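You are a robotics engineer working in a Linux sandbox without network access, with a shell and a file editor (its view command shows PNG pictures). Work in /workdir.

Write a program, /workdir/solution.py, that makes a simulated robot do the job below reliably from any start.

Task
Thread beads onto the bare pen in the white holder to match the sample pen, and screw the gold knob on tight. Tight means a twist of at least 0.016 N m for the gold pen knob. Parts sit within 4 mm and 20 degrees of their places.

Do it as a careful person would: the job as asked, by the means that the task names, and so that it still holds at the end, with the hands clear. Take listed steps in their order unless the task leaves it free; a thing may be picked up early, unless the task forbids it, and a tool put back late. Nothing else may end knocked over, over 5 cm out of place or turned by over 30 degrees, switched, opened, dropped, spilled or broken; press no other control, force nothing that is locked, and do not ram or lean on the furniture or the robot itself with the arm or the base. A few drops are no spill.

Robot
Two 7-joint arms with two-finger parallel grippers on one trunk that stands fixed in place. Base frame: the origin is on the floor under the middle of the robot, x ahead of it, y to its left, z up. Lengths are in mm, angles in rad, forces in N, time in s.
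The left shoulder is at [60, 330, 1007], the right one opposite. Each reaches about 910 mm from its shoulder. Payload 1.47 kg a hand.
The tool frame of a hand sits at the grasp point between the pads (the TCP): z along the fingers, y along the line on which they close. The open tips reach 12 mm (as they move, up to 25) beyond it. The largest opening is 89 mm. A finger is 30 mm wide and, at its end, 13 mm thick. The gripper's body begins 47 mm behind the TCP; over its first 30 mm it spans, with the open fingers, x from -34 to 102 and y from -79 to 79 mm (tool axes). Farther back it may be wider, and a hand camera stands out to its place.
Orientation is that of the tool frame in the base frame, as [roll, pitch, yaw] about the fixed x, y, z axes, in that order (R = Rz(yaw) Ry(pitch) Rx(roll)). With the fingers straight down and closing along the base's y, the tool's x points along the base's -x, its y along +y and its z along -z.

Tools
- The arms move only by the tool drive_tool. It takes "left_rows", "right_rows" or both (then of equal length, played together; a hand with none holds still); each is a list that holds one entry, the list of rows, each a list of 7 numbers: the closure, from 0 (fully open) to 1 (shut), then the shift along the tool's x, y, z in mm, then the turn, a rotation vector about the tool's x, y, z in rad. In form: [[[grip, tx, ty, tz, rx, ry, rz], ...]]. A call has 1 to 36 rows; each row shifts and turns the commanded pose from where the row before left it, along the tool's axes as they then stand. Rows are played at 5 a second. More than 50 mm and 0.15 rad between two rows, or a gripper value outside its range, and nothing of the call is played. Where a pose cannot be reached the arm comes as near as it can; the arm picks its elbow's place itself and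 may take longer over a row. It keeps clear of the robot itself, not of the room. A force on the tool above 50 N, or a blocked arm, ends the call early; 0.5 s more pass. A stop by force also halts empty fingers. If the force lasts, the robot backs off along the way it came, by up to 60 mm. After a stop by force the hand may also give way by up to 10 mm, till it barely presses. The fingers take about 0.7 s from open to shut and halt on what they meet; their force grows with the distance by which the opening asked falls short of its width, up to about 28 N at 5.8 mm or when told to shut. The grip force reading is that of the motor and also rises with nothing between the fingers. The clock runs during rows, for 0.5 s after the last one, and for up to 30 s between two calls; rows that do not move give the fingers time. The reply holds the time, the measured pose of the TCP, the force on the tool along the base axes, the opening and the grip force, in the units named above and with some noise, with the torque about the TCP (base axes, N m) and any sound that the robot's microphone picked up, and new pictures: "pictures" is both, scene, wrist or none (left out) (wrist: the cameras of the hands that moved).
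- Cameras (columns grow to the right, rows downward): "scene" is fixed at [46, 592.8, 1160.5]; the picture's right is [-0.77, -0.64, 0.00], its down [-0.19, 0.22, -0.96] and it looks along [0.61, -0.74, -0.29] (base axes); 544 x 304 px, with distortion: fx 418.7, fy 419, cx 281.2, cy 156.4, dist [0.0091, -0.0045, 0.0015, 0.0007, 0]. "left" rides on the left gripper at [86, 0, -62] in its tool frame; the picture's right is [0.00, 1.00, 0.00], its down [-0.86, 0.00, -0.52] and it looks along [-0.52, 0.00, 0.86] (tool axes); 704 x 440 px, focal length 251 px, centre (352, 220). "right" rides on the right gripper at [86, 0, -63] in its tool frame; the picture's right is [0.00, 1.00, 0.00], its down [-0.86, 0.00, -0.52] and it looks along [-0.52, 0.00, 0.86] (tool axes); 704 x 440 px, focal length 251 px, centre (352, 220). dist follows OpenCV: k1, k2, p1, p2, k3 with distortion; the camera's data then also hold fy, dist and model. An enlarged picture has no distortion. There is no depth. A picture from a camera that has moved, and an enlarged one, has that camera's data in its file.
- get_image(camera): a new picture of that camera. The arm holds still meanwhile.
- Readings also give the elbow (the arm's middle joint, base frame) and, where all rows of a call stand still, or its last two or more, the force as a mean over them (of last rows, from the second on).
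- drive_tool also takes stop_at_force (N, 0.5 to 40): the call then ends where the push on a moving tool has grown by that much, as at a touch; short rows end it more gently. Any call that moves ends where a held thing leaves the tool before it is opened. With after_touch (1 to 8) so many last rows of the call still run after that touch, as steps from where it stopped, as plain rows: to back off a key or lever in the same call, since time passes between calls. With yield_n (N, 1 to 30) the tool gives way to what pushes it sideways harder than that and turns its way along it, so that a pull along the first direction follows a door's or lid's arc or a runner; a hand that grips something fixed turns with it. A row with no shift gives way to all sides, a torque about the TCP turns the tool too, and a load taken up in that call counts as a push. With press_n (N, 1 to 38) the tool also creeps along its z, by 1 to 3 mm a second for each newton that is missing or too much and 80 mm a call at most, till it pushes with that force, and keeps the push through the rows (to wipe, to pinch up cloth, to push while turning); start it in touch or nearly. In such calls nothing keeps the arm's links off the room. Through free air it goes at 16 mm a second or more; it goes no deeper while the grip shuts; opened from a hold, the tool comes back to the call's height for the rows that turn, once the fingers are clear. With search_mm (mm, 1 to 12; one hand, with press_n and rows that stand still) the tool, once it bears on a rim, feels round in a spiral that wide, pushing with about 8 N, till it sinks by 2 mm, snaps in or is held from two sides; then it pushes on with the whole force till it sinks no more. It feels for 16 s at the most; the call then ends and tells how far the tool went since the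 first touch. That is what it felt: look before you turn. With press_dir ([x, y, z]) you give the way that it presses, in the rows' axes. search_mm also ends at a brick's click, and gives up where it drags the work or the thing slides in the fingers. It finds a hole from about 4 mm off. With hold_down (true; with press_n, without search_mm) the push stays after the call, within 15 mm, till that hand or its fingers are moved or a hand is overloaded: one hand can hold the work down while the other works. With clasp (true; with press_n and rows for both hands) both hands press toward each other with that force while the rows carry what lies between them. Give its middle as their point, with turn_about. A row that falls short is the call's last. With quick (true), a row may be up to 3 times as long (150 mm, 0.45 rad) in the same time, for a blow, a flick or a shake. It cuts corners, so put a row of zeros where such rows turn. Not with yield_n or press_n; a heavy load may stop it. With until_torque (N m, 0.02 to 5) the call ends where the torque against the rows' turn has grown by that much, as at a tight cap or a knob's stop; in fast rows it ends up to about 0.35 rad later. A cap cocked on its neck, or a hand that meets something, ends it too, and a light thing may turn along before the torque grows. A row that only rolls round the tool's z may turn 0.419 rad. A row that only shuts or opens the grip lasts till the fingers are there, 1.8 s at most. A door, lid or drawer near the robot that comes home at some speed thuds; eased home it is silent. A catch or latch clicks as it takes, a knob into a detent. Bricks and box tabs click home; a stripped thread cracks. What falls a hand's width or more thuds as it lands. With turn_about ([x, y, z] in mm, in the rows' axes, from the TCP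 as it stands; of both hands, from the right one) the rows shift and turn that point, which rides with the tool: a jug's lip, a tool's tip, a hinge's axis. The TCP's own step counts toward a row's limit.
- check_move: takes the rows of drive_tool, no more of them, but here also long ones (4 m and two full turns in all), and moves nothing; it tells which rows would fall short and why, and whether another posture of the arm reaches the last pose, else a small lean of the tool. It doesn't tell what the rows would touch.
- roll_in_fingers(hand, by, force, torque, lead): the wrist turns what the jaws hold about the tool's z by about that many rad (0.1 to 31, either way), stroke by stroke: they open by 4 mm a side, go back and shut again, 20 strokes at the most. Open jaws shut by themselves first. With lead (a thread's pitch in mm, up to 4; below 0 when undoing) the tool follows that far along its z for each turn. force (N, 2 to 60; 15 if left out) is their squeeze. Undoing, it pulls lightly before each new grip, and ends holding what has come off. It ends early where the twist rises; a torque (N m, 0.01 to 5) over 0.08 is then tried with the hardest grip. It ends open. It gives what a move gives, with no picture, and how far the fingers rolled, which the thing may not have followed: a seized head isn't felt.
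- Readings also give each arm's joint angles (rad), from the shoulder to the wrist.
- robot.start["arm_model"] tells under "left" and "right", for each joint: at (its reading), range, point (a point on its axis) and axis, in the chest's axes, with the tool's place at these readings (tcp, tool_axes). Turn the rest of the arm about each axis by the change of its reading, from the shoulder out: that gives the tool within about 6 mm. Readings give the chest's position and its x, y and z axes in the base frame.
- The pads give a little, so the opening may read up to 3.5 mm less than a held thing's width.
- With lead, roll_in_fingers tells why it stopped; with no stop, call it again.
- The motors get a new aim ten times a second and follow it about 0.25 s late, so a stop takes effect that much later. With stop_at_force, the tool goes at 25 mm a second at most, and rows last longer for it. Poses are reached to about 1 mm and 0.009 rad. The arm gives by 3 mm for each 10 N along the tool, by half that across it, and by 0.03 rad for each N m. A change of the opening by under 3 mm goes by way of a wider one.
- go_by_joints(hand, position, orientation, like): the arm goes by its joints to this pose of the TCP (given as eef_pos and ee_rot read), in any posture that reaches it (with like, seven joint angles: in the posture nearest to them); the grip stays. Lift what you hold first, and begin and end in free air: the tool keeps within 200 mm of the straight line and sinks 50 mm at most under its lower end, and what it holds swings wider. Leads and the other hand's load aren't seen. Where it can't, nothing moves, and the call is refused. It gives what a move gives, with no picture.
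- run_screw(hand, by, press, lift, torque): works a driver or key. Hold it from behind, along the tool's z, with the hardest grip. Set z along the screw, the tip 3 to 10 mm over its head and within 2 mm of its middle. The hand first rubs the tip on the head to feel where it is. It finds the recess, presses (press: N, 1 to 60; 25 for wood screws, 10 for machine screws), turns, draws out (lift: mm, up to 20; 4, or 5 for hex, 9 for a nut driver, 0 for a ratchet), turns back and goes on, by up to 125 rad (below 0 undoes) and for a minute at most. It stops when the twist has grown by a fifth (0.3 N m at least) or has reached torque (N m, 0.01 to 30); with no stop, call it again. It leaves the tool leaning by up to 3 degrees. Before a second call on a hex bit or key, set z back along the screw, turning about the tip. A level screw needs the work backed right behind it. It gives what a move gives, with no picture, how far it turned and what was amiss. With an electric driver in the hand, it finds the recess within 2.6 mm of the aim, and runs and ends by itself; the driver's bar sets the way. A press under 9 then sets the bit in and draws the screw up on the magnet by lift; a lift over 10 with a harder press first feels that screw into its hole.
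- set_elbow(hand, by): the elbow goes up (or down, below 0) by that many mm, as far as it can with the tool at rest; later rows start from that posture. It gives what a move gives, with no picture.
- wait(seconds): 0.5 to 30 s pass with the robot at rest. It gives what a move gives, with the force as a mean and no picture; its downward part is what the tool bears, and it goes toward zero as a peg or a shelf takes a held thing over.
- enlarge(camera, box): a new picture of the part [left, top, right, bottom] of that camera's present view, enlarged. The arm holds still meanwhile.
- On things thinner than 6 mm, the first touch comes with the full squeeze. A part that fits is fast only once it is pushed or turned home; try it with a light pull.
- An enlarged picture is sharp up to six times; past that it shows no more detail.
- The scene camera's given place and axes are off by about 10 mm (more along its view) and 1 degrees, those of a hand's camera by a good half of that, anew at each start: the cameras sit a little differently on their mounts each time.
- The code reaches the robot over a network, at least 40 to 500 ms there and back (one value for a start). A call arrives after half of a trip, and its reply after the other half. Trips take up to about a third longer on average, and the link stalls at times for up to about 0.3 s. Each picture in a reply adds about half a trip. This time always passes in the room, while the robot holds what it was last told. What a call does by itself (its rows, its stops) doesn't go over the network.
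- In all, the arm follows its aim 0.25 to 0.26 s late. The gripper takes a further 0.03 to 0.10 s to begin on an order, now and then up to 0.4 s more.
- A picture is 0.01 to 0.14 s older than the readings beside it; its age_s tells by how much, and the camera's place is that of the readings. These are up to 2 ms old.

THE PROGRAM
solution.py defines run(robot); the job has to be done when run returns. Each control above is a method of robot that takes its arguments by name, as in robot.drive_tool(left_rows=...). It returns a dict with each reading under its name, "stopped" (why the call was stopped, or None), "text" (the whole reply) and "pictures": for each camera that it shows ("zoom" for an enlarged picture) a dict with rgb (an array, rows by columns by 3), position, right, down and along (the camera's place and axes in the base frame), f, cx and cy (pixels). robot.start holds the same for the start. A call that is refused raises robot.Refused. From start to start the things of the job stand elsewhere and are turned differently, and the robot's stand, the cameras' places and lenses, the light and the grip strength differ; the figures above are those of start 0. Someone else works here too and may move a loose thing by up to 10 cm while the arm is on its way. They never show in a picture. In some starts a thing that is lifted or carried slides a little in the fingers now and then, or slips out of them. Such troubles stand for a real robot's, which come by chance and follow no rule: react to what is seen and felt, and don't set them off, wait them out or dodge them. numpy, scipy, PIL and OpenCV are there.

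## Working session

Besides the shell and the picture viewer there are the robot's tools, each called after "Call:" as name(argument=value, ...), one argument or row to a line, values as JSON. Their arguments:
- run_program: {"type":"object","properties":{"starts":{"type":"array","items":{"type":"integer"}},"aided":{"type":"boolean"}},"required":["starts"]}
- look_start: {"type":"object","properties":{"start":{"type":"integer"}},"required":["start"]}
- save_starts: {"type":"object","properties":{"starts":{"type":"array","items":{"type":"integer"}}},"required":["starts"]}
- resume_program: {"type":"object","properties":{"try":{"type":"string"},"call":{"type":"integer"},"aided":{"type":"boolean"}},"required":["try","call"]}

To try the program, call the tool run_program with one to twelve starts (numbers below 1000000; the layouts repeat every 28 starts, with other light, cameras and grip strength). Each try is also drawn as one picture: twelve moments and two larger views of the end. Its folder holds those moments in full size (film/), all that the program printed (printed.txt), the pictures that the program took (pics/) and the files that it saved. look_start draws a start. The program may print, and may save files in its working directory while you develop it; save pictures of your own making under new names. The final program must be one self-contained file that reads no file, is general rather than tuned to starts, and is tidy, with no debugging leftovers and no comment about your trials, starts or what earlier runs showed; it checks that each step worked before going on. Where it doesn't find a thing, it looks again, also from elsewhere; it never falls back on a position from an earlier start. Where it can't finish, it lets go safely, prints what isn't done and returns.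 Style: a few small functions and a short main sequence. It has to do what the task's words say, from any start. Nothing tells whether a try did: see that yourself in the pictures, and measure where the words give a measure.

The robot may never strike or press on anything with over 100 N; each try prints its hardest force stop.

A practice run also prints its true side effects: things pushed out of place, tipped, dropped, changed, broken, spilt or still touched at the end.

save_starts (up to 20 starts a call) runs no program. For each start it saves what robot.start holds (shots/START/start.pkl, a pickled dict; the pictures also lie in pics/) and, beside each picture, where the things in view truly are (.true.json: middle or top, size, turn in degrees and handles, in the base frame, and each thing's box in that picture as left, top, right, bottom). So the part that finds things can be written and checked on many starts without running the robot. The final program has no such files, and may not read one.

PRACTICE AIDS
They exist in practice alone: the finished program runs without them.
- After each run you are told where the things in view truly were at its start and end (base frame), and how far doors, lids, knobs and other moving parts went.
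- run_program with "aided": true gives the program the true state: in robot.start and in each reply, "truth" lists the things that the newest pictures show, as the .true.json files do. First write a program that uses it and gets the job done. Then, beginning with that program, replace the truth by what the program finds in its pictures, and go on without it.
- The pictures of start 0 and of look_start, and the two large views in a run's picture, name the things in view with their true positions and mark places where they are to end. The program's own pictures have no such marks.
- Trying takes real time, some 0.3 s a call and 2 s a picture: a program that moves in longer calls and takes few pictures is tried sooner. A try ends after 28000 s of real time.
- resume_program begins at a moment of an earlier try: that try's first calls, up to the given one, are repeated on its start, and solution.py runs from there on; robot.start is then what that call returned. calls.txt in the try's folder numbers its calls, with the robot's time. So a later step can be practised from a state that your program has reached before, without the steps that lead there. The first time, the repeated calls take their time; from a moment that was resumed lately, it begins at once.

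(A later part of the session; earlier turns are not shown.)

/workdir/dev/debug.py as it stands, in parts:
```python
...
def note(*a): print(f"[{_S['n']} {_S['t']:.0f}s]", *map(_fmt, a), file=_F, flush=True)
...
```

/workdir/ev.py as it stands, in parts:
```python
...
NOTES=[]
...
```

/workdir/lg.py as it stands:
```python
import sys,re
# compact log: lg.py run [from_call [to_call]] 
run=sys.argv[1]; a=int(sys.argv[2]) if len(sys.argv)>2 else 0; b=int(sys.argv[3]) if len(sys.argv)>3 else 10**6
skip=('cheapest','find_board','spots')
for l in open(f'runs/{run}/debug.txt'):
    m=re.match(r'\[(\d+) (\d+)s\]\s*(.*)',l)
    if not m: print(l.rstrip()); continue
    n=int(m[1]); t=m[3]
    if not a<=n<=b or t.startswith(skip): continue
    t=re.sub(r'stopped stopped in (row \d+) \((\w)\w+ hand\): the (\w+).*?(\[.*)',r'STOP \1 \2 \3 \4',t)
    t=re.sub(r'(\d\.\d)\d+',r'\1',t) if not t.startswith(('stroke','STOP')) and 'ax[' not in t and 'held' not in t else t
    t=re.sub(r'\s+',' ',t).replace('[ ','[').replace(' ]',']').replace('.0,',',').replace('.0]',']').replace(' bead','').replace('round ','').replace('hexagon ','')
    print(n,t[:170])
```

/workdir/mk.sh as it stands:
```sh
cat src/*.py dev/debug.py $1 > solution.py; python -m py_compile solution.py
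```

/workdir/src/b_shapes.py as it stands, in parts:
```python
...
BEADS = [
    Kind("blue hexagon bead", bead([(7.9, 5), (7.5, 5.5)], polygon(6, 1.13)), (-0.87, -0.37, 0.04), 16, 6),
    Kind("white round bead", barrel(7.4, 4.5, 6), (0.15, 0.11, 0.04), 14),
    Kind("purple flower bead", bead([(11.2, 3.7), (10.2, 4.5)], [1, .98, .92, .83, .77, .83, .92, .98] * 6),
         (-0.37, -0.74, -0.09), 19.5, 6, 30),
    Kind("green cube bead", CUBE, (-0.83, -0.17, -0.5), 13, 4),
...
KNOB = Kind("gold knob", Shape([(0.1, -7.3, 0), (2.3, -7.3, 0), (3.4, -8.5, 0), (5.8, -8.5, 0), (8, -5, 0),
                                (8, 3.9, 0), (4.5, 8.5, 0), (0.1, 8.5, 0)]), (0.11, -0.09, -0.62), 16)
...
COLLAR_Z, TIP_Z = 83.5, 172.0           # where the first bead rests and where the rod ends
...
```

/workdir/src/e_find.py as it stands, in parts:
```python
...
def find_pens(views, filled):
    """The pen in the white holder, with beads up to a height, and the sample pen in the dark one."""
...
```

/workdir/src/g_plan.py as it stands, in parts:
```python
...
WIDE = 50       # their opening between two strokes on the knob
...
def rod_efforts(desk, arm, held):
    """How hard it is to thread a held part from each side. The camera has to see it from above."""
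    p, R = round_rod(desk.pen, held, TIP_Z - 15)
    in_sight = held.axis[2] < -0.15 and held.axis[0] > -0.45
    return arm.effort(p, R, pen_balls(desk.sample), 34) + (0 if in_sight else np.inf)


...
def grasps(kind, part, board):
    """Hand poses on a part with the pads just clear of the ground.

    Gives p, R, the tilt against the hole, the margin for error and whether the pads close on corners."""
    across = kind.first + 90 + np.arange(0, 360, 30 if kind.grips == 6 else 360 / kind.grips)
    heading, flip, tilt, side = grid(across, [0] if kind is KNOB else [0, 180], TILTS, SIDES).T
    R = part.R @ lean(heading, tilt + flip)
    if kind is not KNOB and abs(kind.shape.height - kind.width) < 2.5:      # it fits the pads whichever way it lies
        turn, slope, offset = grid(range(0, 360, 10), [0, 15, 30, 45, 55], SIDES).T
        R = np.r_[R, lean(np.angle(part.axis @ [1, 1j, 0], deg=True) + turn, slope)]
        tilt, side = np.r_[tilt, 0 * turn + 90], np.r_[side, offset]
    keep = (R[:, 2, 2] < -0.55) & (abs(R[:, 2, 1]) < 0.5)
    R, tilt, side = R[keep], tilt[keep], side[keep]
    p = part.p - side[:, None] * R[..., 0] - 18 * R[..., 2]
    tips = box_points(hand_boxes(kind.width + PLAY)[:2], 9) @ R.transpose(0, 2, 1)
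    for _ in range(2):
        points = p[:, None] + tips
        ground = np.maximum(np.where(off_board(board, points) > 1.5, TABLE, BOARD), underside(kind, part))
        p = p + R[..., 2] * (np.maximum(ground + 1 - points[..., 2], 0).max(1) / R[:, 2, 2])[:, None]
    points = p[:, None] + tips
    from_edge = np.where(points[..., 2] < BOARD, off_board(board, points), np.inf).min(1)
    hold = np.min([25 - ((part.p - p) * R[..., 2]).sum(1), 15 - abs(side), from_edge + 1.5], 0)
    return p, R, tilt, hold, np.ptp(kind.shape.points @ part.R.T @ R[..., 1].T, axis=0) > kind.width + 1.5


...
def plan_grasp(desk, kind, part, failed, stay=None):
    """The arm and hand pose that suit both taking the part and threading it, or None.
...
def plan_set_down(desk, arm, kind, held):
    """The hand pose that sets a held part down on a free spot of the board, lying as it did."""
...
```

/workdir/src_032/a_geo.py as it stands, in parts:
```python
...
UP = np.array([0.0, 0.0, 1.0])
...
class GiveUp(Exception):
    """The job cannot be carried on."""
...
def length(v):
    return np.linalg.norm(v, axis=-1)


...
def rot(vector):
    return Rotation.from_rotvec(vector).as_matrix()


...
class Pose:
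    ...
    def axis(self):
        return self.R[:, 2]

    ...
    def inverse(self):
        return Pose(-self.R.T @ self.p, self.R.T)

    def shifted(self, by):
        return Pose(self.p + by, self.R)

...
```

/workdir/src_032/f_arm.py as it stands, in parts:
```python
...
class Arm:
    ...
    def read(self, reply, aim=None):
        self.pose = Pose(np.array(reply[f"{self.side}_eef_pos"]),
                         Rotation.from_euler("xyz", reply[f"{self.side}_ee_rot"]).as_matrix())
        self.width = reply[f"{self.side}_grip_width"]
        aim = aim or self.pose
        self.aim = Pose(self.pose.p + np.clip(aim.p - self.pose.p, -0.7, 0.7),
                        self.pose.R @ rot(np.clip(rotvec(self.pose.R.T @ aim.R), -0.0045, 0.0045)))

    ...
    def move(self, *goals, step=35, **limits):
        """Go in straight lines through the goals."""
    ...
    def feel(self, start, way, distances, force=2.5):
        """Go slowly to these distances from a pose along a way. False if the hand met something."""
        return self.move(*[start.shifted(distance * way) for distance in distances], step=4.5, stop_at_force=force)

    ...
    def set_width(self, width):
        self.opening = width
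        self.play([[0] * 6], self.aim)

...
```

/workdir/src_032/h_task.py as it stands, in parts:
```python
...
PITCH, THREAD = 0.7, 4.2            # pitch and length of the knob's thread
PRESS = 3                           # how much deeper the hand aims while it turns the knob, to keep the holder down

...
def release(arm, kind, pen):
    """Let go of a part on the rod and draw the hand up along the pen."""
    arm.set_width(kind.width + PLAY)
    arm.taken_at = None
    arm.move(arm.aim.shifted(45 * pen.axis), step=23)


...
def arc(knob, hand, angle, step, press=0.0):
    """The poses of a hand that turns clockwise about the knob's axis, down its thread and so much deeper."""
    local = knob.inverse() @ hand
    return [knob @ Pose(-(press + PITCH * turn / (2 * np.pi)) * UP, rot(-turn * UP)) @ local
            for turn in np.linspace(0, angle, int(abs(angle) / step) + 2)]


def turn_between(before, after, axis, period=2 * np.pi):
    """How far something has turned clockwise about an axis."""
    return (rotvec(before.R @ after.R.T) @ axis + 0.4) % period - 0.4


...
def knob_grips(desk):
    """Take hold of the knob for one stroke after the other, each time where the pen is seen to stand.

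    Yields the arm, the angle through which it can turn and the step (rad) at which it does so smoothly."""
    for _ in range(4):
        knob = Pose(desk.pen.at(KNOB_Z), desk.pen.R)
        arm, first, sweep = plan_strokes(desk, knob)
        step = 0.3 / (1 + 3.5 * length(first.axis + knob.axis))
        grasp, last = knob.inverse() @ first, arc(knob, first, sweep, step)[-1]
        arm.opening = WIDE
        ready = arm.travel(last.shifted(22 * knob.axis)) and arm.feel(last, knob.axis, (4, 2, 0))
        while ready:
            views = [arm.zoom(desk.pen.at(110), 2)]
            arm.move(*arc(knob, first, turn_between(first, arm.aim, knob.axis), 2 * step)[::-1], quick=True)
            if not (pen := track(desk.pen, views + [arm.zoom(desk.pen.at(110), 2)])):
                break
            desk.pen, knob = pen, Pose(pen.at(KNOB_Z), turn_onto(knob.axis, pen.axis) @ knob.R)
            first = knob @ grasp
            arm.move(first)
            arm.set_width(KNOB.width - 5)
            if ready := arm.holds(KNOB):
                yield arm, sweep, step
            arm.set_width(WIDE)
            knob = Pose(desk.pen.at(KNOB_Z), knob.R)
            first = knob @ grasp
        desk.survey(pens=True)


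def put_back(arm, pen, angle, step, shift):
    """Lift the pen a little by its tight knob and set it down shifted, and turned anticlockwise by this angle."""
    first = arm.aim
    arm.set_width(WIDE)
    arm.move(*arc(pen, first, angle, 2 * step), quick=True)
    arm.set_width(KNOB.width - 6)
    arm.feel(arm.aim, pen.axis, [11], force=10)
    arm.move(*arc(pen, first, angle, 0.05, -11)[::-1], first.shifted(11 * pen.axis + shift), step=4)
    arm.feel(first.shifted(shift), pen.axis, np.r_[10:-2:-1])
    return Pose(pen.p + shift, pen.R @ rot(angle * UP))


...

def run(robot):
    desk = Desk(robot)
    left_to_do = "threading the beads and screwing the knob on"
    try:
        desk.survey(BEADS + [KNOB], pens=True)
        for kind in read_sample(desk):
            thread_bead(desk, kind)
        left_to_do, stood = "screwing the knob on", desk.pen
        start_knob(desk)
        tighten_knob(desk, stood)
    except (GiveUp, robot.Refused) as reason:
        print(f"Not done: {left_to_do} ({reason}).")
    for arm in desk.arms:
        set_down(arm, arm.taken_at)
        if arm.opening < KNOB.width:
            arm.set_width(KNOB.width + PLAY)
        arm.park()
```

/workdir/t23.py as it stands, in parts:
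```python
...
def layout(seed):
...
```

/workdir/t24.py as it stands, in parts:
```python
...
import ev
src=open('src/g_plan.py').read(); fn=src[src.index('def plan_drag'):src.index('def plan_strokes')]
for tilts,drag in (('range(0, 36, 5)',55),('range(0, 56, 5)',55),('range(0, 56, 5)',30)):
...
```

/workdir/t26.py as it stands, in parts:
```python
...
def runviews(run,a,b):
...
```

```bash
cd /workdir && python - <<'EOF'
def sub(f,a,b):
    s=open(f).read(); assert s.count(a)==1,(f,a,s.count(a)); open(f,'w').write(s.replace(a,b))
sub('src/g_plan.py','''    if kind is not KNOB and abs(kind.shape.height - kind.width) < 2.5:      # it fits the pads whichever way it lies''','''    if abs(kind.shape.height - kind.width) < 2.5:   # it can be fetched from any side, to be set down and taken anew''')
sub('src/g_plan.py','''    in_sight = held.axis[2] < -0.15 and held.axis[0] > -0.45
''','''    in_sight = held.axis[2] < -0.15 and held.axis[0] > -0.45 and abs(held.axis[1]) < 0.3
''')
sub('src/h_task.py','''            arm.set_width(KNOB.width - 5)
            if ready''','''            arm.set_width(KNOB.width - 7)
            if ready''')
s=open('src/h_task.py').read(); a=s.index('def put_back'); b=s.index('def run(')
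open('src/h_task.py','w').write(s[:a]+'''def twist(arm, pen, angle, step, torque):
    """Turn the gripped knob clockwise. False if it stopped the hand with this torque."""
    way = arc(pen, arm.aim, angle, step, PRESS)
    return arm.move(*way, way[-1].shifted(PRESS * pen.axis), quick=step > GENTLE, until_torque=torque)


def put_back(arm, pen, angle, step, shift):
    """Lift the pen a little by its tight knob and set it down shifted, and turned anticlockwise by this angle."""
    first = arm.aim
    arm.set_width(WIDE)
    arm.move(*arc(pen, first, angle, 2 * step), quick=True)
    arm.set_width(KNOB.width - 7)
    arm.feel(arm.aim, pen.axis, [11], force=10)
    arm.move(*arc(pen, first, angle, 0.05, -11)[::-1], first.shifted(11 * pen.axis + shift), step=4)
    arm.feel(first.shifted(shift), pen.axis, np.r_[10:-2:-1])
    twist(arm, pen.shifted(shift), 0.2, GENTLE, TIGHT)


def tighten_knob(desk, stood):
    """Turn the knob down its thread, then gently on until it keeps stopping the hand or taking the holder along.

    Past the thread's end a weak grip may slip instead. The holder is left about as it stood."""
    to_go, askew, stops = 2 * np.pi * THREAD / PITCH - 1.5, 0.0, 0
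    before, turned, gentle, free = stood, 0.0, False, True
    for arm, sweep, step in islice(knob_grips(desk), 80):
        pen, hand = desk.pen, arm.aim
        along, shift = turn_between(before, pen, pen.axis, np.pi / 2), (stood.p - pen.p) * (1 - UP)
        to_go, askew = to_go - max(turned - along, 0), askew + along
        stops = stops + 1 if gentle and (not free or along > 0.6 * turned) else stops * (to_go < -1.8)
        note('stroke', 'turned', turned, 'along', along, 'to_go', to_go, 'askew', askew, 'free', free, 'firm', stops, 'shift', length(shift))
        if stops >= (2 if turned - along < 0.1 or to_go < -2.2 else 4):
            if askew > 0.3 or length(shift) > 35:
                put_back(arm, pen, np.clip(askew + 0.1, 0, sweep), step, shift * (length(shift) > 25))
            return release(arm, KNOB, pen)
        if gentle := to_go < 0.2:
            free = twist(arm, pen, min(sweep, 0.3 if stops else 0.7), GENTLE, TIGHT)
        else:
            free = twist(arm, pen, min(sweep, to_go), step, 4 * TIGHT)
        before, turned = pen, turn_between(hand, arm.pose, pen.axis)
    raise GiveUp("the knob did not come tight")


'''+s[b:])
sub('src/h_task.py','''PRESS = 3                           # how''','''TIGHT, GENTLE = 0.05, 0.03          # the torque (N m) that the knob is brought to, and the step (rad) near the end
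PRESS = 3                           # how''')
EOF
cat > t29.py <<'EOF'
from t23 import *
d,parts=layout(0)
d.pen=Pose(np.array([649,-44,758.])); d.sample=Pose(np.array([762,-95,758.])); d.board=Pose(np.array([710,35,758.])); d.spots={BEADS[7]:np.array([[650,140,765.]])}
k=BEADS[3]
for x,y in((909,185),(885,-21),(900,60),(925,330),(870,0)):
  for yaw in (0.33,1.0):
    part=Pose(np.array([x,y,756.5]),rot(yaw*UP)@rot([0,np.pi/2,0])); t=time.time()
    P=plan_grasp(d,k,part,[]); print(x,y,NOTES[-2][2:],time.time()-t)
    if P: P[0].taken_at=P[1]; h=P[1].inverse()@part; print('   ',h.axis,rod_efforts(d,P[0],h).min(),plan_set_down(d,P[0],k,h)[1].p)
EOF
python t29.py
cat > t27.py <<'EOF'
from t26 import *
jobs=[(r.split('/')[1],0,36,COLLAR_Z) for r in sorted(glob.glob('runs/03[12]_*'))[-10:]]+[('032_start83',571,605,163.5),('032_start83',521,556,163.5),('032_start83',615,647,163.5)]
for run,a,b,f in jobs[int(sys.argv[1])::2]:
    vs=runviews(run,a,b); t=time.time()
    print(run,*[f'{q.p} {q.axis}' for q in find_pens(vs,f)],time.time()-t,flush=True)
EOF
(python t27.py 0 > o0.txt &  python t27.py 1 > o1.txt; wait); cat o0.txt o1.txt
```

```text
909 185 (np.int64(0), 'cost', np.float64(34.395559044188474), 'tilt', np.float64(90.0), 'hold', np.float64(3.770513820070409), 'held', array([-11.  ,  -0.  ,  21.23]), 'roll', np.float64(0.5870889784488391)) 0.15076422691345215
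    [0.57 0.   0.82] inf [662.13 105.87 785.59]
909 185 (np.int64(0), 'cost', np.float64(33.04506300188862), 'tilt', np.float64(90.0), 'hold', np.float64(3.7705138200703203), 'held', array([-11.  ,  -0.  ,  21.23]), 'roll', np.float64(-0.4640250743768257)) 0.12467026710510254
    [ 0. -1. -0.] inf [634.01  85.68 785.59]
885 -21 (np.int64(0), 'cost', np.float64(inf), 'tilt', np.float64(-90.0), 'hold', np.float64(2.5999999999999996), 'held', array([-12.4 ,  -0.  ,  19.53]), 'roll', np.float64(-2.3999948230667707)) 0.12648868560791016
885 -21 (np.int64(0), 'cost', np.float64(inf), 'tilt', np.float64(-90.0), 'hold', np.float64(2.5999999999999996), 'held', array([-12.4 ,  -0.  ,  19.53]), 'roll', np.float64(-1.7256715925905675)) 0.12640857696533203
900 60 (np.int64(0), 'cost', np.float64(inf), 'tilt', np.float64(-90.0), 'hold', np.float64(2.5999999999999996), 'held', array([-12.4 ,  -0.  ,  19.53]), 'roll', np.float64(-2.4920947476810764)) 0.12463212013244629
900 60 (np.int64(0), 'cost', np.float64(inf), 'tilt', np.float64(-90.0), 'hold', np.float64(2.5999999999999996), 'held', array([-12.4 ,  -0.  ,  19.53]), 'roll', np.float64(-1.8169638679204558)) 0.12364006042480469
925 330 (np.int64(0), 'cost', np.float64(33.06838857294213), 'tilt', np.float64(90.0), 'hold', np.float64(3.7705138200704233), 'held', array([-11.  ,   0.  ,  21.23]), 'roll', np.float64(0.37496072693910015)) 0.12455463409423828
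    [0.57 0.   0.82] inf [662.13 105.87 785.59]
925 330 (np.int64(0), 'cost', np.float64(39.07145550574767), 'tilt', np.float64(90.0), 'hold', np.float64(3.7705138200703026), 'held', array([-11.  ,   0.  ,  21.23]), 'roll', np.float64(-0.05035495402707456)) 0.12343525886535645
    [ 0.29 -0.87  0.41] inf [634.01  85.68 785.59]
870 0 (np.int64(0), 'cost', np.float64(40.88589302099187), 'tilt', np.float64(90.0), 'hold', np.float64(3.770513820070388), 'held', array([-11.  ,   0.  ,  21.23]), 'roll', np.float64(0.019989235577161174)) 0.12479972839355469
    [ 0.44 -0.64  0.63] inf [643.99 105.34 785.59]
870 0 (np.int64(0), 'cost', np.float64(34.159210245577654), 'tilt', np.float64(90.0), 'hold', np.float64(3.7705138200703168), 'held', array([-11.  ,  -0.  ,  21.23]), 'roll', np.float64(-0.20134863564812303)) 0.12254500389099121
    [ 0. -1. -0.] inf [634.01  85.68 785.59]
032_start63 [647.41 -54.06 758.2 ] [0. 0. 1.] [ 662.44 -145.18  756.97] [ 0.   -0.01  1.  ] 5.485283136367798
032_start69 [ 575.83 -164.41  760.3 ] [-0.01 -0.    1.  ] [ 606.97 -258.54  758.37] [-0.   -0.01  1.  ] 5.409049034118652
032_start79 [622.13  -3.48 756.73] [0.   0.01 1.  ] [619.03 -92.1  756.34] [ 0.   -0.01  1.  ] 5.250908851623535
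032_start81 [ 551.99 -235.88  756.86] [-0. -0.  1.] [ 652.15 -209.99  757.07] [-0.   -0.01  1.  ] 5.227279186248779
032_start83 [ 489.04 -259.52  757.96] [ 0.   -0.2   0.98] [ 607.81 -205.74  758.33] [-0.01 -0.01  1.  ] 5.179480314254761
032_start83 [ 498.8  -287.38  755.38] [-0.02 -0.14  0.99] [ 607.33 -205.06  758.18] [-0.   -0.01  1.  ] 5.709494590759277
032_start83 [ 498.29 -287.7   754.72] [-0.01 -0.14  0.99] [ 607.38 -206.25  757.32] [-0.   -0.01  1.  ] 5.802915096282959
032_start68 [615.16 -85.57 757.23] [-0.  0.  1.] [ 712.17 -195.27  756.5 ] [ 0.   -0.01  1.  ] 5.538918972015381
032_start71 [ 608.64 -309.86  748.71] [-0.   -0.02  1.  ] [ 666.37 -196.82  758.11] [ 0.   -0.01  1.  ] 5.346261501312256
032_start80 [699.8 -89.3 758.8] [-0. -0.  1.] [ 661.09 -194.72  756.85] [ 0. -0.  1.] 5.272086143493652
032_start82 [ 513.09 -164.71  758.11] [0. 0. 1.] [ 651.22 -210.66  757.02] [-0.   -0.01  1.  ] 5.087460041046143
032_start93 [648.67 -44.42 758.49] [0. 0. 1.] [761.6  -94.96 757.9 ] [-0. -0.  1.] 5.115964889526367
032_start83 [ 494.43 -259.92  759.52] [-0.01 -0.19  0.98] [ 607.46 -205.83  757.75] [-0.   -0.01  1.  ] 5.566725730895996
```

```bash
cd /workdir && sh mk.sh
```

```text
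(no output)
```

Call:
run_program(
  starts=[112,113,114,116,118,121,122,125,126,131,136,139],
)

```text
start 112: the program ran to its end; ended at 732 s after 462 calls; force stops 0; side effects: none; picture: runs/034_start112/film.png
truly, at the start (base frame, mm): bare pen stand middle [665.0, -40.0, 844.0], turned -88.0 degrees; blue hexagon bead middle [613.0, 132.0, 763.0], turned -123.0 degrees; white round bead middle [587.0, 37.0, 764.0], turned -81.0 degrees; purple flower bead middle [683.0, 251.0, 754.0], turned 32.0 degrees; green cube bead middle [694.0, 208.0, 756.0], turned -122.0 degrees; red barrel bead middle [746.0, -13.0, 764.0], turned -62.0 degrees; yellow star bead middle [571.0, -199.0, 761.0], turned 104.0 degrees; pink round bead middle [623.0, 209.0, 757.0], turned 136.0 degrees; gold pen knob middle [552.0, -136.0, 758.0], turned -92.0 degrees; black round bead middle [602.0, 81.0, 765.0], turned -65.0 degrees; orange cube bead middle [664.0, 33.0, 764.0], turned 27.0 degrees; finished sample pen middle [720.0, -148.0, 849.0], turned -88.0 degrees; cream bead board middle [664.0, -20.0, 754.0], turned -88.0 degrees
truly, at the end (base frame, mm): bare pen stand middle [667.0, -40.0, 844.0], turned -88.0 degrees; blue hexagon bead middle [667.0, -39.0, 847.0], turned -118.0 degrees; white round bead middle [667.0, -39.0, 859.0], turned -97.0 degrees; purple flower bead middle [667.0, -39.0, 869.0], turned 35.0 degrees; green cube bead middle [667.0, -39.0, 880.0], turned -113.0 degrees; red barrel bead middle [667.0, -39.0, 893.0], turned -59.0 degrees; yellow star bead middle [666.0, -39.0, 904.0], turned -118.0 degrees; pink round bead middle [667.0, -39.0, 915.0], turned 126.0 degrees; gold pen knob middle [667.0, -40.0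, 932.0], turned 62.0 degrees
truly, parts that move: top left drawer slides from 0 (shut) to 360 (open) mm: 0 at the start, 0 to 0 on the way, 0 at the end; middle left drawer slides from 0 (shut) to 360 (open) mm: 0 at the start, 0 to 0 on the way, 0 at the end

start 113: the program ran to its end; ended at 707 s after 424 calls; force stops 0; side effects: none; picture: runs/034_start113/film.png
truly, at the start (base frame, mm): bare pen stand middle [613.0, -194.0, 844.0], turned -5.0 degrees; blue hexagon bead middle [587.0, -37.0, 763.0], turned -47.0 degrees; white round bead middle [664.0, -289.0, 756.0], turned 151.0 degrees; purple flower bead middle [616.0, 218.0, 754.0], turned -97.0 degrees; green cube bead middle [740.0, 194.0, 756.0], turned -54.0 degrees; red barrel bead middle [758.0, 32.0, 764.0], turned 159.0 degrees; yellow star bead middle [765.0, -18.0, 762.0], turned -12.0 degrees; pink round bead middle [591.0, 155.0, 757.0], turned -128.0 degrees; gold pen knob middle [732.0, -104.0, 766.0], turned 120.0 degrees; black round bead middle [617.0, 22.0, 765.0], turned -68.0 degrees; orange cube bead middle [677.0, -29.0, 764.0], turned 24.0 degrees; cream bead board middle [674.0, -82.0, 754.0], turned -91.0 degrees; finished sample pen middle [724.0, -213.0, 849.0], turned -91.0 degrees
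truly, at the end (base frame, mm): bare pen stand middle [619.0, -183.0, 844.0], turned -11.0 degrees; blue hexagon bead middle [619.0, -183.0, 847.0], turned -68.0 degrees; white round bead middle [619.0, -183.0, 859.0], turned 143.0 degrees; purple flower bead middle [619.0, -182.0, 869.0], turned -141.0 degrees; green cube bead middle [619.0, -183.0, 880.0], turned -134.0 degrees; red barrel bead middle [619.0, -183.0, 893.0], turned 144.0 degrees; yellow star bead middle [619.0, -183.0, 904.0], turned -26.0 degrees; pink round bead middle [619.0, -182.0, 915.0], turned -166.0 degrees; gold pen knob middle [619.0, -183.0, 932.0], turned 124.0 degrees
truly, parts that move: top left drawer slides from 0 (shut) to 360 (open) mm: 0 at the start, 0 to 0 on the way, 0 at the end; middle left drawer slides from 0 (shut) to 360 (open) mm: 0 at the start, 0 to 0 on the way, 0 at the end

start 114: the program ran to its end; ended at 700 s after 421 calls; force stops 0; side effects: none; picture: runs/034_start114/film.png
truly, at the start (base frame, mm): bare pen stand middle [645.0, -90.0, 844.0], turned -90.0 degrees; blue hexagon bead middle [687.0, 78.0, 763.0], turned 92.0 degrees; white round bead middle [558.0, -90.0, 764.0], turned -67.0 degrees; purple flower bead middle [629.0, 153.0, 754.0], turned -9.0 degrees; green cube bead middle [685.0, 195.0, 756.0], turned -92.0 degrees; red barrel bead middle [710.0, -62.0, 764.0], turned -111.0 degrees; yellow star bead middle [749.0, -11.0, 761.0], turned -56.0 degrees; pink round bead middle [573.0, 167.0, 757.0], turned 67.0 degrees; gold pen knob middle [600.0, -209.0, 766.0], turned 60.0 degrees; finished sample pen middle [696.0, -200.0, 849.0], turned -90.0 degrees; cream bead board middle [645.0, -70.0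, 754.0], turned -90.0 degrees; black round bead middle [586.0, 34.0, 765.0], turned -67.0 degrees; orange cube bead middle [647.0, -17.0, 764.0], turned 25.0 degrees
truly, at the end (base frame, mm): bare pen stand middle [645.0, -92.0, 844.0], turned -95.0 degrees; blue hexagon bead middle [644.0, -92.0, 847.0], turned 33.0 degrees; white round bead middle [644.0, -93.0, 859.0], turned -83.0 degrees; purple flower bead middle [644.0, -93.0, 869.0], turned -8.0 degrees; green cube bead middle [644.0, -92.0, 880.0], turned -122.0 degrees; red barrel bead middle [644.0, -93.0, 893.0], turned -94.0 degrees; yellow star bead middle [644.0, -93.0, 904.0], turned -22.0 degrees; pink round bead middle [644.0, -93.0, 915.0], turned 26.0 degrees; gold pen knob middle [645.0, -92.0, 932.0], turned 41.0 degrees
truly, parts that move: top left drawer slides from 0 (shut) to 360 (open) mm: 0 at the start, 0 to 0 on the way, 0 at the end

start 116: the program ran to its end; ended at 1124 s after 705 calls; force stops 0; side effects: none; picture: runs/034_start116/film.png
truly, at the start (base frame, mm): bare pen stand middle [669.0, 4.0, 844.0], turned -89.0 degrees; blue hexagon bead middle [581.0, -13.0, 763.0], turned 19.0 degrees; white round bead middle [605.0, -217.0, 756.0], turned 177.0 degrees; purple flower bead middle [719.0, 270.0, 754.0], turned -43.0 degrees; green cube bead middle [573.0, 293.0, 756.0], turned -154.0 degrees; red barrel bead middle [726.0, 13.0, 764.0], turned -5.0 degrees; yellow star bead middle [531.0, -11.0, 754.0], turned 1.0 degrees; pink round bead middle [742.0, 181.0, 765.0], turned -47.0 degrees; gold pen knob middle [547.0, 114.0, 759.0], turned 98.0 degrees
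truly, at the end (base frame, mm): bare pen stand middle [665.0, 11.0, 844.0], turned -96.0 degrees; blue hexagon bead middle [664.0, 11.0, 847.0], turned -7.0 degrees; white round bead middle [664.0, 11.0, 859.0], turned 131.0 degrees; purple flower bead middle [664.0, 11.0, 869.0], turned -74.0 degrees; green cube bead middle [664.0, 11.0, 880.0], turned 140.0 degrees; red barrel bead middle [664.0, 11.0, 893.0], turned 156.0 degrees; yellow star bead middle [664.0, 10.0, 904.0], turned 0.0 degrees; pink round bead middle [664.0, 11.0, 915.0], turned -78.0 degrees; gold pen knob middle [665.0, 11.0, 932.0], turned 67.0 degrees
truly, parts that move: top left drawer slides from 0 (shut) to 360 (open) mm: 0 at the start, 0 to 0 on the way, 0 at the end; middle left drawer slides from 0 (shut) to 360 (open) mm: 0 at the start, 0 to 0 on the way, 0 at the end

start 118: the program ran to its end; ended at 908 s after 517 calls; force stops 0; side effects: none; picture: runs/034_start118/film.png
truly, at the start (base frame, mm): bare pen stand middle [676.0, 7.0, 844.0], turned -84.0 degrees; blue hexagon bead middle [604.0, -39.0, 763.0], turned 30.0 degrees; white round bead middle [578.0, -136.0, 764.0], turned -52.0 degrees; purple flower bead middle [649.0, 261.0, 754.0], turned 133.0 degrees; green cube bead middle [618.0, 200.0, 764.0], turned 27.0 degrees; red barrel bead middle [603.0, 145.0, 764.0], turned 129.0 degrees; yellow star bead middle [598.0, 24.0, 762.0], turned 163.0 degrees; pink round bead middle [531.0, 218.0, 758.0], turned 108.0 degrees; gold pen knob middle [563.0, 46.0, 766.0], turned -3.0 degrees; black round bead middle [568.0, 137.0, 765.0], turned -67.0 degrees; orange cube bead middle [629.0, 87.0, 764.0], turned 25.0 degrees; cream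 bead board middle [627.0, 34.0, 754.0], turned -90.0 degrees; finished sample pen middle [678.0, -96.0, 849.0], turned -90.0 degrees
truly, at the end (base frame, mm): bare pen stand middle [692.0, 10.0, 844.0], turned -83.0 degrees; blue hexagon bead middle [692.0, 11.0, 847.0], turned 21.0 degrees; white round bead middle [692.0, 11.0, 859.0], turned -33.0 degrees; purple flower bead middle [692.0, 11.0, 869.0], turned 77.0 degrees; green cube bead middle [691.0, 11.0, 880.0], turned -17.0 degrees; red barrel bead middle [691.0, 11.0, 893.0], turned 118.0 degrees; yellow star bead middle [691.0, 12.0, 904.0], turned -176.0 degrees; pink round bead middle [691.0, 10.0, 915.0], turned 21.0 degrees; gold pen knob middle [692.0, 10.0, 932.0], turned 10.0 degrees
truly, parts that move: top left drawer slides from 0 (shut) to 360 (open) mm: 0 at the start, 0 to 0 on the way, 0 at the end

start 121: the program ran to its end; ended at 421 s after 318 calls; force stops 0; side effects: none; picture: runs/034_start121/film.png
truly, at the start (base frame, mm): bare pen stand middle [649.0, -44.0, 844.0], turned 176.0 degrees; blue hexagon bead middle [785.0, -36.0, 763.0], turned -159.0 degrees; white round bead middle [629.0, 45.0, 764.0], turned 142.0 degrees; purple flower bead middle [705.0, 302.0, 754.0], turned 84.0 degrees; green cube bead middle [762.0, 270.0, 756.0], turned 54.0 degrees; red barrel bead middle [628.0, 188.0, 764.0], turned 22.0 degrees; yellow star bead middle [733.0, -179.0, 754.0], turned 22.0 degrees; pink round bead middle [648.0, 290.0, 757.0], turned -118.0 degrees; gold pen knob middle [783.0, 58.0, 766.0], turned 94.0 degrees; black round bead middle [651.0, 138.0, 765.0], turned -67.0 degrees; orange cube bead middle [712.0, 88.0, 764.0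], turned 25.0 degrees; finished sample pen middle [762.0, -95.0, 849.0], turned -90.0 degrees; cream bead board middle [710.0, 35.0, 754.0], turned -90.0 degrees
truly, at the end (base frame, mm): bare pen stand middle [649.0, -44.0, 844.0], turned 176.0 degrees; blue hexagon bead middle [650.0, -44.0, 847.0], turned -154.0 degrees; white round bead middle [649.0, -45.0, 859.0], turned 91.0 degrees; purple flower bead middle [672.0, 503.0, 760.0], turned -116.0 degrees; green cube bead middle [762.0, 270.0, 756.0], turned 54.0 degrees; red barrel bead middle [628.0, 188.0, 764.0], turned 22.0 degrees; yellow star bead middle [733.0, -179.0, 754.0], turned 22.0 degrees; pink round bead middle [648.0, 290.0, 757.0], turned -118.0 degrees; gold pen knob middle [783.0, 58.0, 766.0], turned 94.0 degrees
truly, parts that move: top left drawer slides from 0 (shut) to 360 (open) mm: 0 at the start, 0 to 0 on the way, 0 at the end; middle left drawer slides from 0 (shut) to 360 (open) mm: 0 at the start, 0 to 0 on the way, 0 at the end
Not done: threading the beads and screwing the knob on (the purple flower bead was not found).

start 122: the program ran to its end; ended at 1026 s after 586 calls; force stops 0; side effects: none; picture: runs/034_start122/film.png
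truly, at the start (base frame, mm): bare pen stand middle [731.0, 20.0, 841.0], turned -89.0 degrees; blue hexagon bead middle [697.0, 182.0, 763.0], turned 67.0 degrees; white round bead middle [511.0, -122.0, 764.0], turned 66.0 degrees; purple flower bead middle [567.0, 314.0, 754.0], turned 41.0 degrees; green cube bead middle [662.0, 259.0, 756.0], turned -40.0 degrees; red barrel bead middle [557.0, 1.0, 764.0], turned -22.0 degrees; yellow star bead middle [491.0, 26.0, 754.0], turned 175.0 degrees; pink round bead middle [613.0, 256.0, 757.0], turned 107.0 degrees; gold pen knob middle [596.0, -98.0, 766.0], turned -32.0 degrees; finished sample pen middle [662.0, -95.0, 849.0], turned -90.0 degrees; cream bead board middle [610.0, 35.0, 754.0], turned -90.0 degrees; black round bead middle [551.0, 138.0, 765.0], turned -67.0 degrees; orange cube bead middle [612.0, 88.0, 764.0], turned 25.0 degrees
truly, at the end (base frame, mm): bare pen stand middle [738.0, 10.0, 844.0], turned -87.0 degrees; blue hexagon bead middle [738.0, 10.0, 847.0], turned 68.0 degrees; white round bead middle [738.0, 10.0, 859.0], turned 135.0 degrees; purple flower bead middle [738.0, 10.0, 869.0], turned -8.0 degrees; green cube bead middle [738.0, 10.0, 880.0], turned -92.0 degrees; red barrel bead middle [738.0, 10.0, 893.0], turned 64.0 degrees; yellow star bead middle [738.0, 11.0, 904.0], turned -148.0 degrees; pink round bead middle [738.0, 10.0, 915.0], turned 95.0 degrees; gold pen knob middle [738.0, 10.0, 932.0], turned -20.0 degrees
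truly, parts that move: top left drawer slides from 0 (shut) to 360 (open) mm: 0 at the start, 0 to 0 on the way, 0 at the end; middle left drawer slides from 0 (shut) to 360 (open) mm: 0 at the start, 0 to 0 on the way, 0 at the end

start 125: the program ran to its end; ended at 716 s after 388 calls; force stops 0; side effects: none; picture: runs/034_start125/film.png
truly, at the start (base frame, mm): bare pen stand middle [576.0, -164.0, 844.0], turned -93.0 degrees; blue hexagon bead middle [500.0, 41.0, 763.0], turned -92.0 degrees; white round bead middle [617.0, -73.0, 764.0], turned 91.0 degrees; purple flower bead middle [595.0, 30.0, 762.0], turned 45.0 degrees; green cube bead middle [568.0, 82.0, 756.0], turned 172.0 degrees; red barrel bead middle [649.0, -106.0, 764.0], turned -127.0 degrees; yellow star bead middle [450.0, -249.0, 760.0], turned 89.0 degrees; pink round bead middle [483.0, 113.0, 757.0], turned 48.0 degrees; gold pen knob middle [648.0, -141.0, 766.0], turned 179.0 degrees; black round bead middle [507.0, -21.0, 765.0], turned -70.0 degrees; finished sample pen middle [607.0, -259.0, 849.0], turned -93.0 degrees; orange cube bead middle [566.0, -74.0, 764.0], turned 22.0 degrees; cream bead board middle [561.0, -127.0, 754.0], turned -93.0 degrees; swatch card middle [750.0, 123.0, 751.0], turned -86.0 degrees
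truly, at the end (base frame, mm): bare pen stand middle [577.0, -163.0, 844.0], turned -94.0 degrees; blue hexagon bead middle [577.0, -164.0, 847.0], turned -134.0 degrees; white round bead middle [577.0, -164.0, 859.0], turned 62.0 degrees; purple flower bead middle [577.0, -163.0, 869.0], turned 49.0 degrees; green cube bead middle [577.0, -163.0, 880.0], turned 95.0 degrees; red barrel bead middle [577.0, -164.0, 893.0], turned -87.0 degrees; yellow star bead middle [576.0, -162.0, 904.0], turned -159.0 degrees; pink round bead middle [576.0, -164.0, 915.0], turned 14.0 degrees; gold pen knob middle [577.0, -163.0, 932.0], turned -149.0 degrees; finished sample pen middle [608.0, -259.0, 849.0], turned -93.0 degrees
truly, parts that move: top left drawer slides from 0 (shut) to 360 (open) mm: 0 at the start, 0 to 0 on the way, 0 at the end; middle left drawer slides from 0 (shut) to 360 (open) mm: 0 at the start, 0 to 0 on the way, 0 at the end

start 126: the program ran to its end; ended at 791 s after 499 calls; force stops 0; side effects: none; picture: runs/034_start126/film.png
truly, at the start (base frame, mm): bare pen stand middle [607.0, 34.0, 844.0], turned -93.0 degrees; blue hexagon bead middle [533.0, 60.0, 763.0], turned 137.0 degrees; white round bead middle [646.0, 88.0, 764.0], turned 82.0 degrees; purple flower bead middle [527.0, 289.0, 754.0], turned -132.0 degrees; green cube bead middle [501.0, 208.0, 756.0], turned 156.0 degrees; red barrel bead middle [669.0, 24.0, 764.0], turned 129.0 degrees; yellow star bead middle [516.0, 46.0, 762.0], turned 135.0 degrees; pink round bead middle [694.0, 277.0, 757.0], turned -134.0 degrees; gold pen knob middle [587.0, -102.0, 766.0], turned -126.0 degrees; black round bead middle [556.0, 160.0, 765.0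], turned -70.0 degrees; orange cube bead middle [614.0, 107.0, 764.0], turned 22.0 degrees; cream bead board middle [609.0, 54.0, 754.0], turned -93.0 degrees; finished sample pen middle [653.0, -79.0, 849.0], turned -93.0 degrees
truly, at the end (base frame, mm): bare pen stand middle [619.0, 36.0, 844.0], turned -104.0 degrees; blue hexagon bead middle [619.0, 35.0, 847.0], turned 102.0 degrees; white round bead middle [619.0, 36.0, 859.0], turned 25.0 degrees; purple flower bead middle [619.0, 36.0, 869.0], turned 164.0 degrees; green cube bead middle [619.0, 36.0, 880.0], turned 162.0 degrees; red barrel bead middle [619.0, 36.0, 893.0], turned 72.0 degrees; yellow star bead middle [620.0, 36.0, 904.0], turned -58.0 degrees; pink round bead middle [619.0, 35.0, 915.0], turned -147.0 degrees; gold pen knob middle [619.0, 36.0, 932.0], turned -86.0 degrees
truly, parts that move: top left drawer slides from 0 (shut) to 360 (open) mm: 0 at the start, 0 to 0 on the way, 0 at the end

start 131: the program ran to its end; ended at 932 s after 586 calls; force stops 0; side effects: none; picture: runs/034_start131/film.png
truly, at the start (base frame, mm): bare pen stand middle [792.0, 24.0, 844.0], turned -80.0 degrees; blue hexagon bead middle [692.0, 174.0, 763.0], turned -77.0 degrees; white round bead middle [619.0, 68.0, 764.0], turned 111.0 degrees; purple flower bead middle [732.0, 247.0, 754.0], turned 114.0 degrees; green cube bead middle [620.0, 188.0, 764.0], turned -126.0 degrees; red barrel bead middle [688.0, -61.0, 764.0], turned 120.0 degrees; yellow star bead middle [640.0, -74.0, 762.0], turned -50.0 degrees; pink round bead middle [778.0, 334.0, 757.0], turned -84.0 degrees; gold pen knob middle [692.0, -107.0, 766.0], turned -72.0 degrees; finished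 sample pen middle [762.0, -95.0, 849.0], turned -90.0 degrees
truly, at the end (base frame, mm): bare pen stand middle [800.0, 11.0, 844.0], turned -97.0 degrees; blue hexagon bead middle [800.0, 11.0, 847.0], turned -60.0 degrees; white round bead middle [800.0, 11.0, 859.0], turned 131.0 degrees; purple flower bead middle [800.0, 11.0, 869.0], turned 35.0 degrees; green cube bead middle [800.0, 11.0, 880.0], turned -168.0 degrees; red barrel bead middle [800.0, 11.0, 893.0], turned 111.0 degrees; yellow star bead middle [799.0, 11.0, 904.0], turned -79.0 degrees; pink round bead middle [800.0, 11.0, 915.0], turned -93.0 degrees; gold pen knob middle [800.0, 11.0, 933.0], turned -62.0 degrees
truly, parts that move: top left drawer slides from 0 (shut) to 360 (open) mm: 0 at the start, 0 to 0 on the way, 0 at the end; middle left drawer slides from 0 (shut) to 360 (open) mm: 0 at the start, 0 to 0 on the way, 0 at the end

start 136: the program ran to its end; ended at 914 s after 534 calls; force stops 0; side effects: none; picture: runs/034_start136/film.png
truly, at the start (base frame, mm): bare pen stand middle [701.0, -89.0, 844.0], turned 168.0 degrees; blue hexagon bead middle [534.0, -131.0, 763.0], turned 75.0 degrees; white round bead middle [493.0, -123.0, 756.0], turned -176.0 degrees; purple flower bead middle [610.0, 237.0, 754.0], turned -115.0 degrees; green cube bead middle [607.0, 168.0, 756.0], turned 176.0 degrees; red barrel bead middle [685.0, 65.0, 764.0], turned -2.0 degrees; yellow star bead middle [655.0, -276.0, 754.0], turned 173.0 degrees; pink round bead middle [483.0, 101.0, 757.0], turned 102.0 degrees; gold pen knob middle [557.0, -279.0, 758.0], turned 30.0 degrees; black round bead middle [551.0, 38.0, 765.0], turned -67.0 degrees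; orange cube bead middle [612.0, -12.0, 764.0], turned 25.0 degrees; finished sample pen middle [662.0, -195.0, 849.0], turned -90.0 degrees; cream bead board middle [610.0, -65.0, 754.0], turned -90.0 degrees
truly, at the end (base frame, mm): bare pen stand middle [703.0, -89.0, 844.0], turned 164.0 degrees; blue hexagon bead middle [703.0, -90.0, 847.0], turned 103.0 degrees; white round bead middle [703.0, -90.0, 859.0], turned -151.0 degrees; purple flower bead middle [703.0, -90.0, 869.0], turned -133.0 degrees; green cube bead middle [703.0, -90.0, 880.0], turned 110.0 degrees; red barrel bead middle [703.0, -90.0, 893.0], turned -20.0 degrees; yellow star bead middle [704.0, -89.0, 904.0], turned 162.0 degrees; pink round bead middle [703.0, -90.0, 915.0], turned 139.0 degrees; gold pen knob middle [703.0, -89.0, 932.0], turned 119.0 degrees
truly, parts that move: top left drawer slides from 0 (shut) to 360 (open) mm: 0 at the start, 0 to 0 on the way, 0 at the end; middle left drawer slides from 0 (shut) to 360 (open) mm: 0 at the start, 0 to 0 on the way, 0 at the end

start 139: the program ran to its end; ended at 721 s after 465 calls; force stops 0; side effects: none; picture: runs/034_start139/film.png
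truly, at the start (base frame, mm): bare pen stand middle [489.0, -276.0, 842.0], turned 103.0 degrees; blue hexagon bead middle [502.0, -32.0, 763.0], turned 23.0 degrees; white round bead middle [640.0, -141.0, 764.0], turned -128.0 degrees; purple flower bead middle [598.0, 200.0, 754.0], turned 137.0 degrees; green cube bead middle [599.0, 139.0, 756.0], turned 37.0 degrees; red barrel bead middle [486.0, -100.0, 764.0], turned 2.0 degrees; yellow star bead middle [632.0, -28.0, 762.0], turned -89.0 degrees; pink round bead middle [560.0, 133.0, 757.0], turned -178.0 degrees; gold pen knob middle [556.0, -64.0, 766.0], turned 158.0 degrees; finished sample pen middle [606.0, -206.0, 849.0], turned -87.0 degrees; black round bead middle [485.0, 21.0, 765.0], turned -64.0 degrees; orange cube bead middle [548.0, -26.0, 764.0], turned 28.0 degrees; cream bead board middle [548.0, -79.0, 754.0], turned -87.0 degrees
truly, at the end (base frame, mm): bare pen stand middle [491.0, -276.0, 842.0], turned 105.0 degrees; blue hexagon bead middle [491.0, -277.0, 845.0], turned -26.0 degrees; white round bead middle [491.0, -279.0, 856.0], turned -160.0 degrees; purple flower bead middle [491.0, -281.0, 866.0], turned 156.0 degrees; green cube bead middle [491.0, -283.0, 877.0], turned -3.0 degrees; red barrel bead middle [491.0, -286.0, 890.0], turned -41.0 degrees; yellow star bead middle [491.0, -287.0, 901.0], turned -138.0 degrees; pink round bead middle [491.0, -289.0, 912.0], turned 129.0 degrees; gold pen knob middle [492.0, -292.0, 929.0], turned 163.0 degrees
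truly, parts that move: top left drawer slides from 0 (shut) to 360 (open) mm: 0 at the start, 0 to 0 on the way, 0 at the end
```

```bash
cd /workdir && python lg.py 034_start121 100 200 | grep -v posture | head -30; grep -c thud runs/034*/debug.txt; grep -c SURVEY runs/034*/debug.txt
```

```text
105 beads_on -> blu whi 
112 locate purple flower 8.4 0.7 3.9
112 locate -> [706.54 303. 754.31] ax[0.02 -0. -1.] 
112 at_rest -> [706.45 303. 754.5] ax[0. -0. -1.] 
112 plan purple flower 0 cost 9.96 tilt 15.00 hold 2.91 held [-11. -0. 22.09] roll -0.07
117 locate purple flower 6.8 0.7 3.0
117 locate -> [706.4 303.3 753.94] ax[0.02 0. 1.] 
117 at_rest -> [706.65 303.26 754.5] ax[-0. 0. 1.] 
117 plan purple flower 0 cost 10.00 tilt 15.00 hold 2.91 held [-11. -0. 22.09] roll -0.06
120 width left 14.5 -> 19.2 11.3 [-0.4 -0.5 -0.4] at [713.2 303.7 778.7]
121 text ['heard: thud']
129 locate purple flower 0.1 0.1 0.0
129 locate -> None 
129 SURVEY {}
166 locate purple flower 3.7 0.3 2.3
166 locate -> None 
171 locate purple flower 4.0 0.0 2.1
171 locate -> None 
176 locate purple flower 4.6 0.0 1.4
176 locate -> None 
181 locate purple flower 5.3 0.0 3.8
181 locate -> None 
186 locate purple flower 3.2 0.1 1.3
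186 locate -> None 
186 SURVEY {}
runs/034_start112/debug.txt:0
runs/034_start113/debug.txt:0
runs/034_start114/debug.txt:0
runs/034_start116/debug.txt:1
runs/034_start118/debug.txt:0
runs/034_start121/debug.txt:1
runs/034_start122/debug.txt:0
runs/034_start125/debug.txt:0
runs/034_start126/debug.txt:1
runs/034_start131/debug.txt:0
runs/034_start136/debug.txt:0
runs/034_start139/debug.txt:0
runs/034_start112/debug.txt:2
runs/034_start113/debug.txt:1
runs/034_start114/debug.txt:1
runs/034_start116/debug.txt:4
runs/034_start118/debug.txt:2
runs/034_start121/debug.txt:4
runs/034_start122/debug.txt:3
runs/034_start125/debug.txt:1
runs/034_start126/debug.txt:2
runs/034_start131/debug.txt:2
runs/034_start136/debug.txt:2
runs/034_start139/debug.txt:2
```

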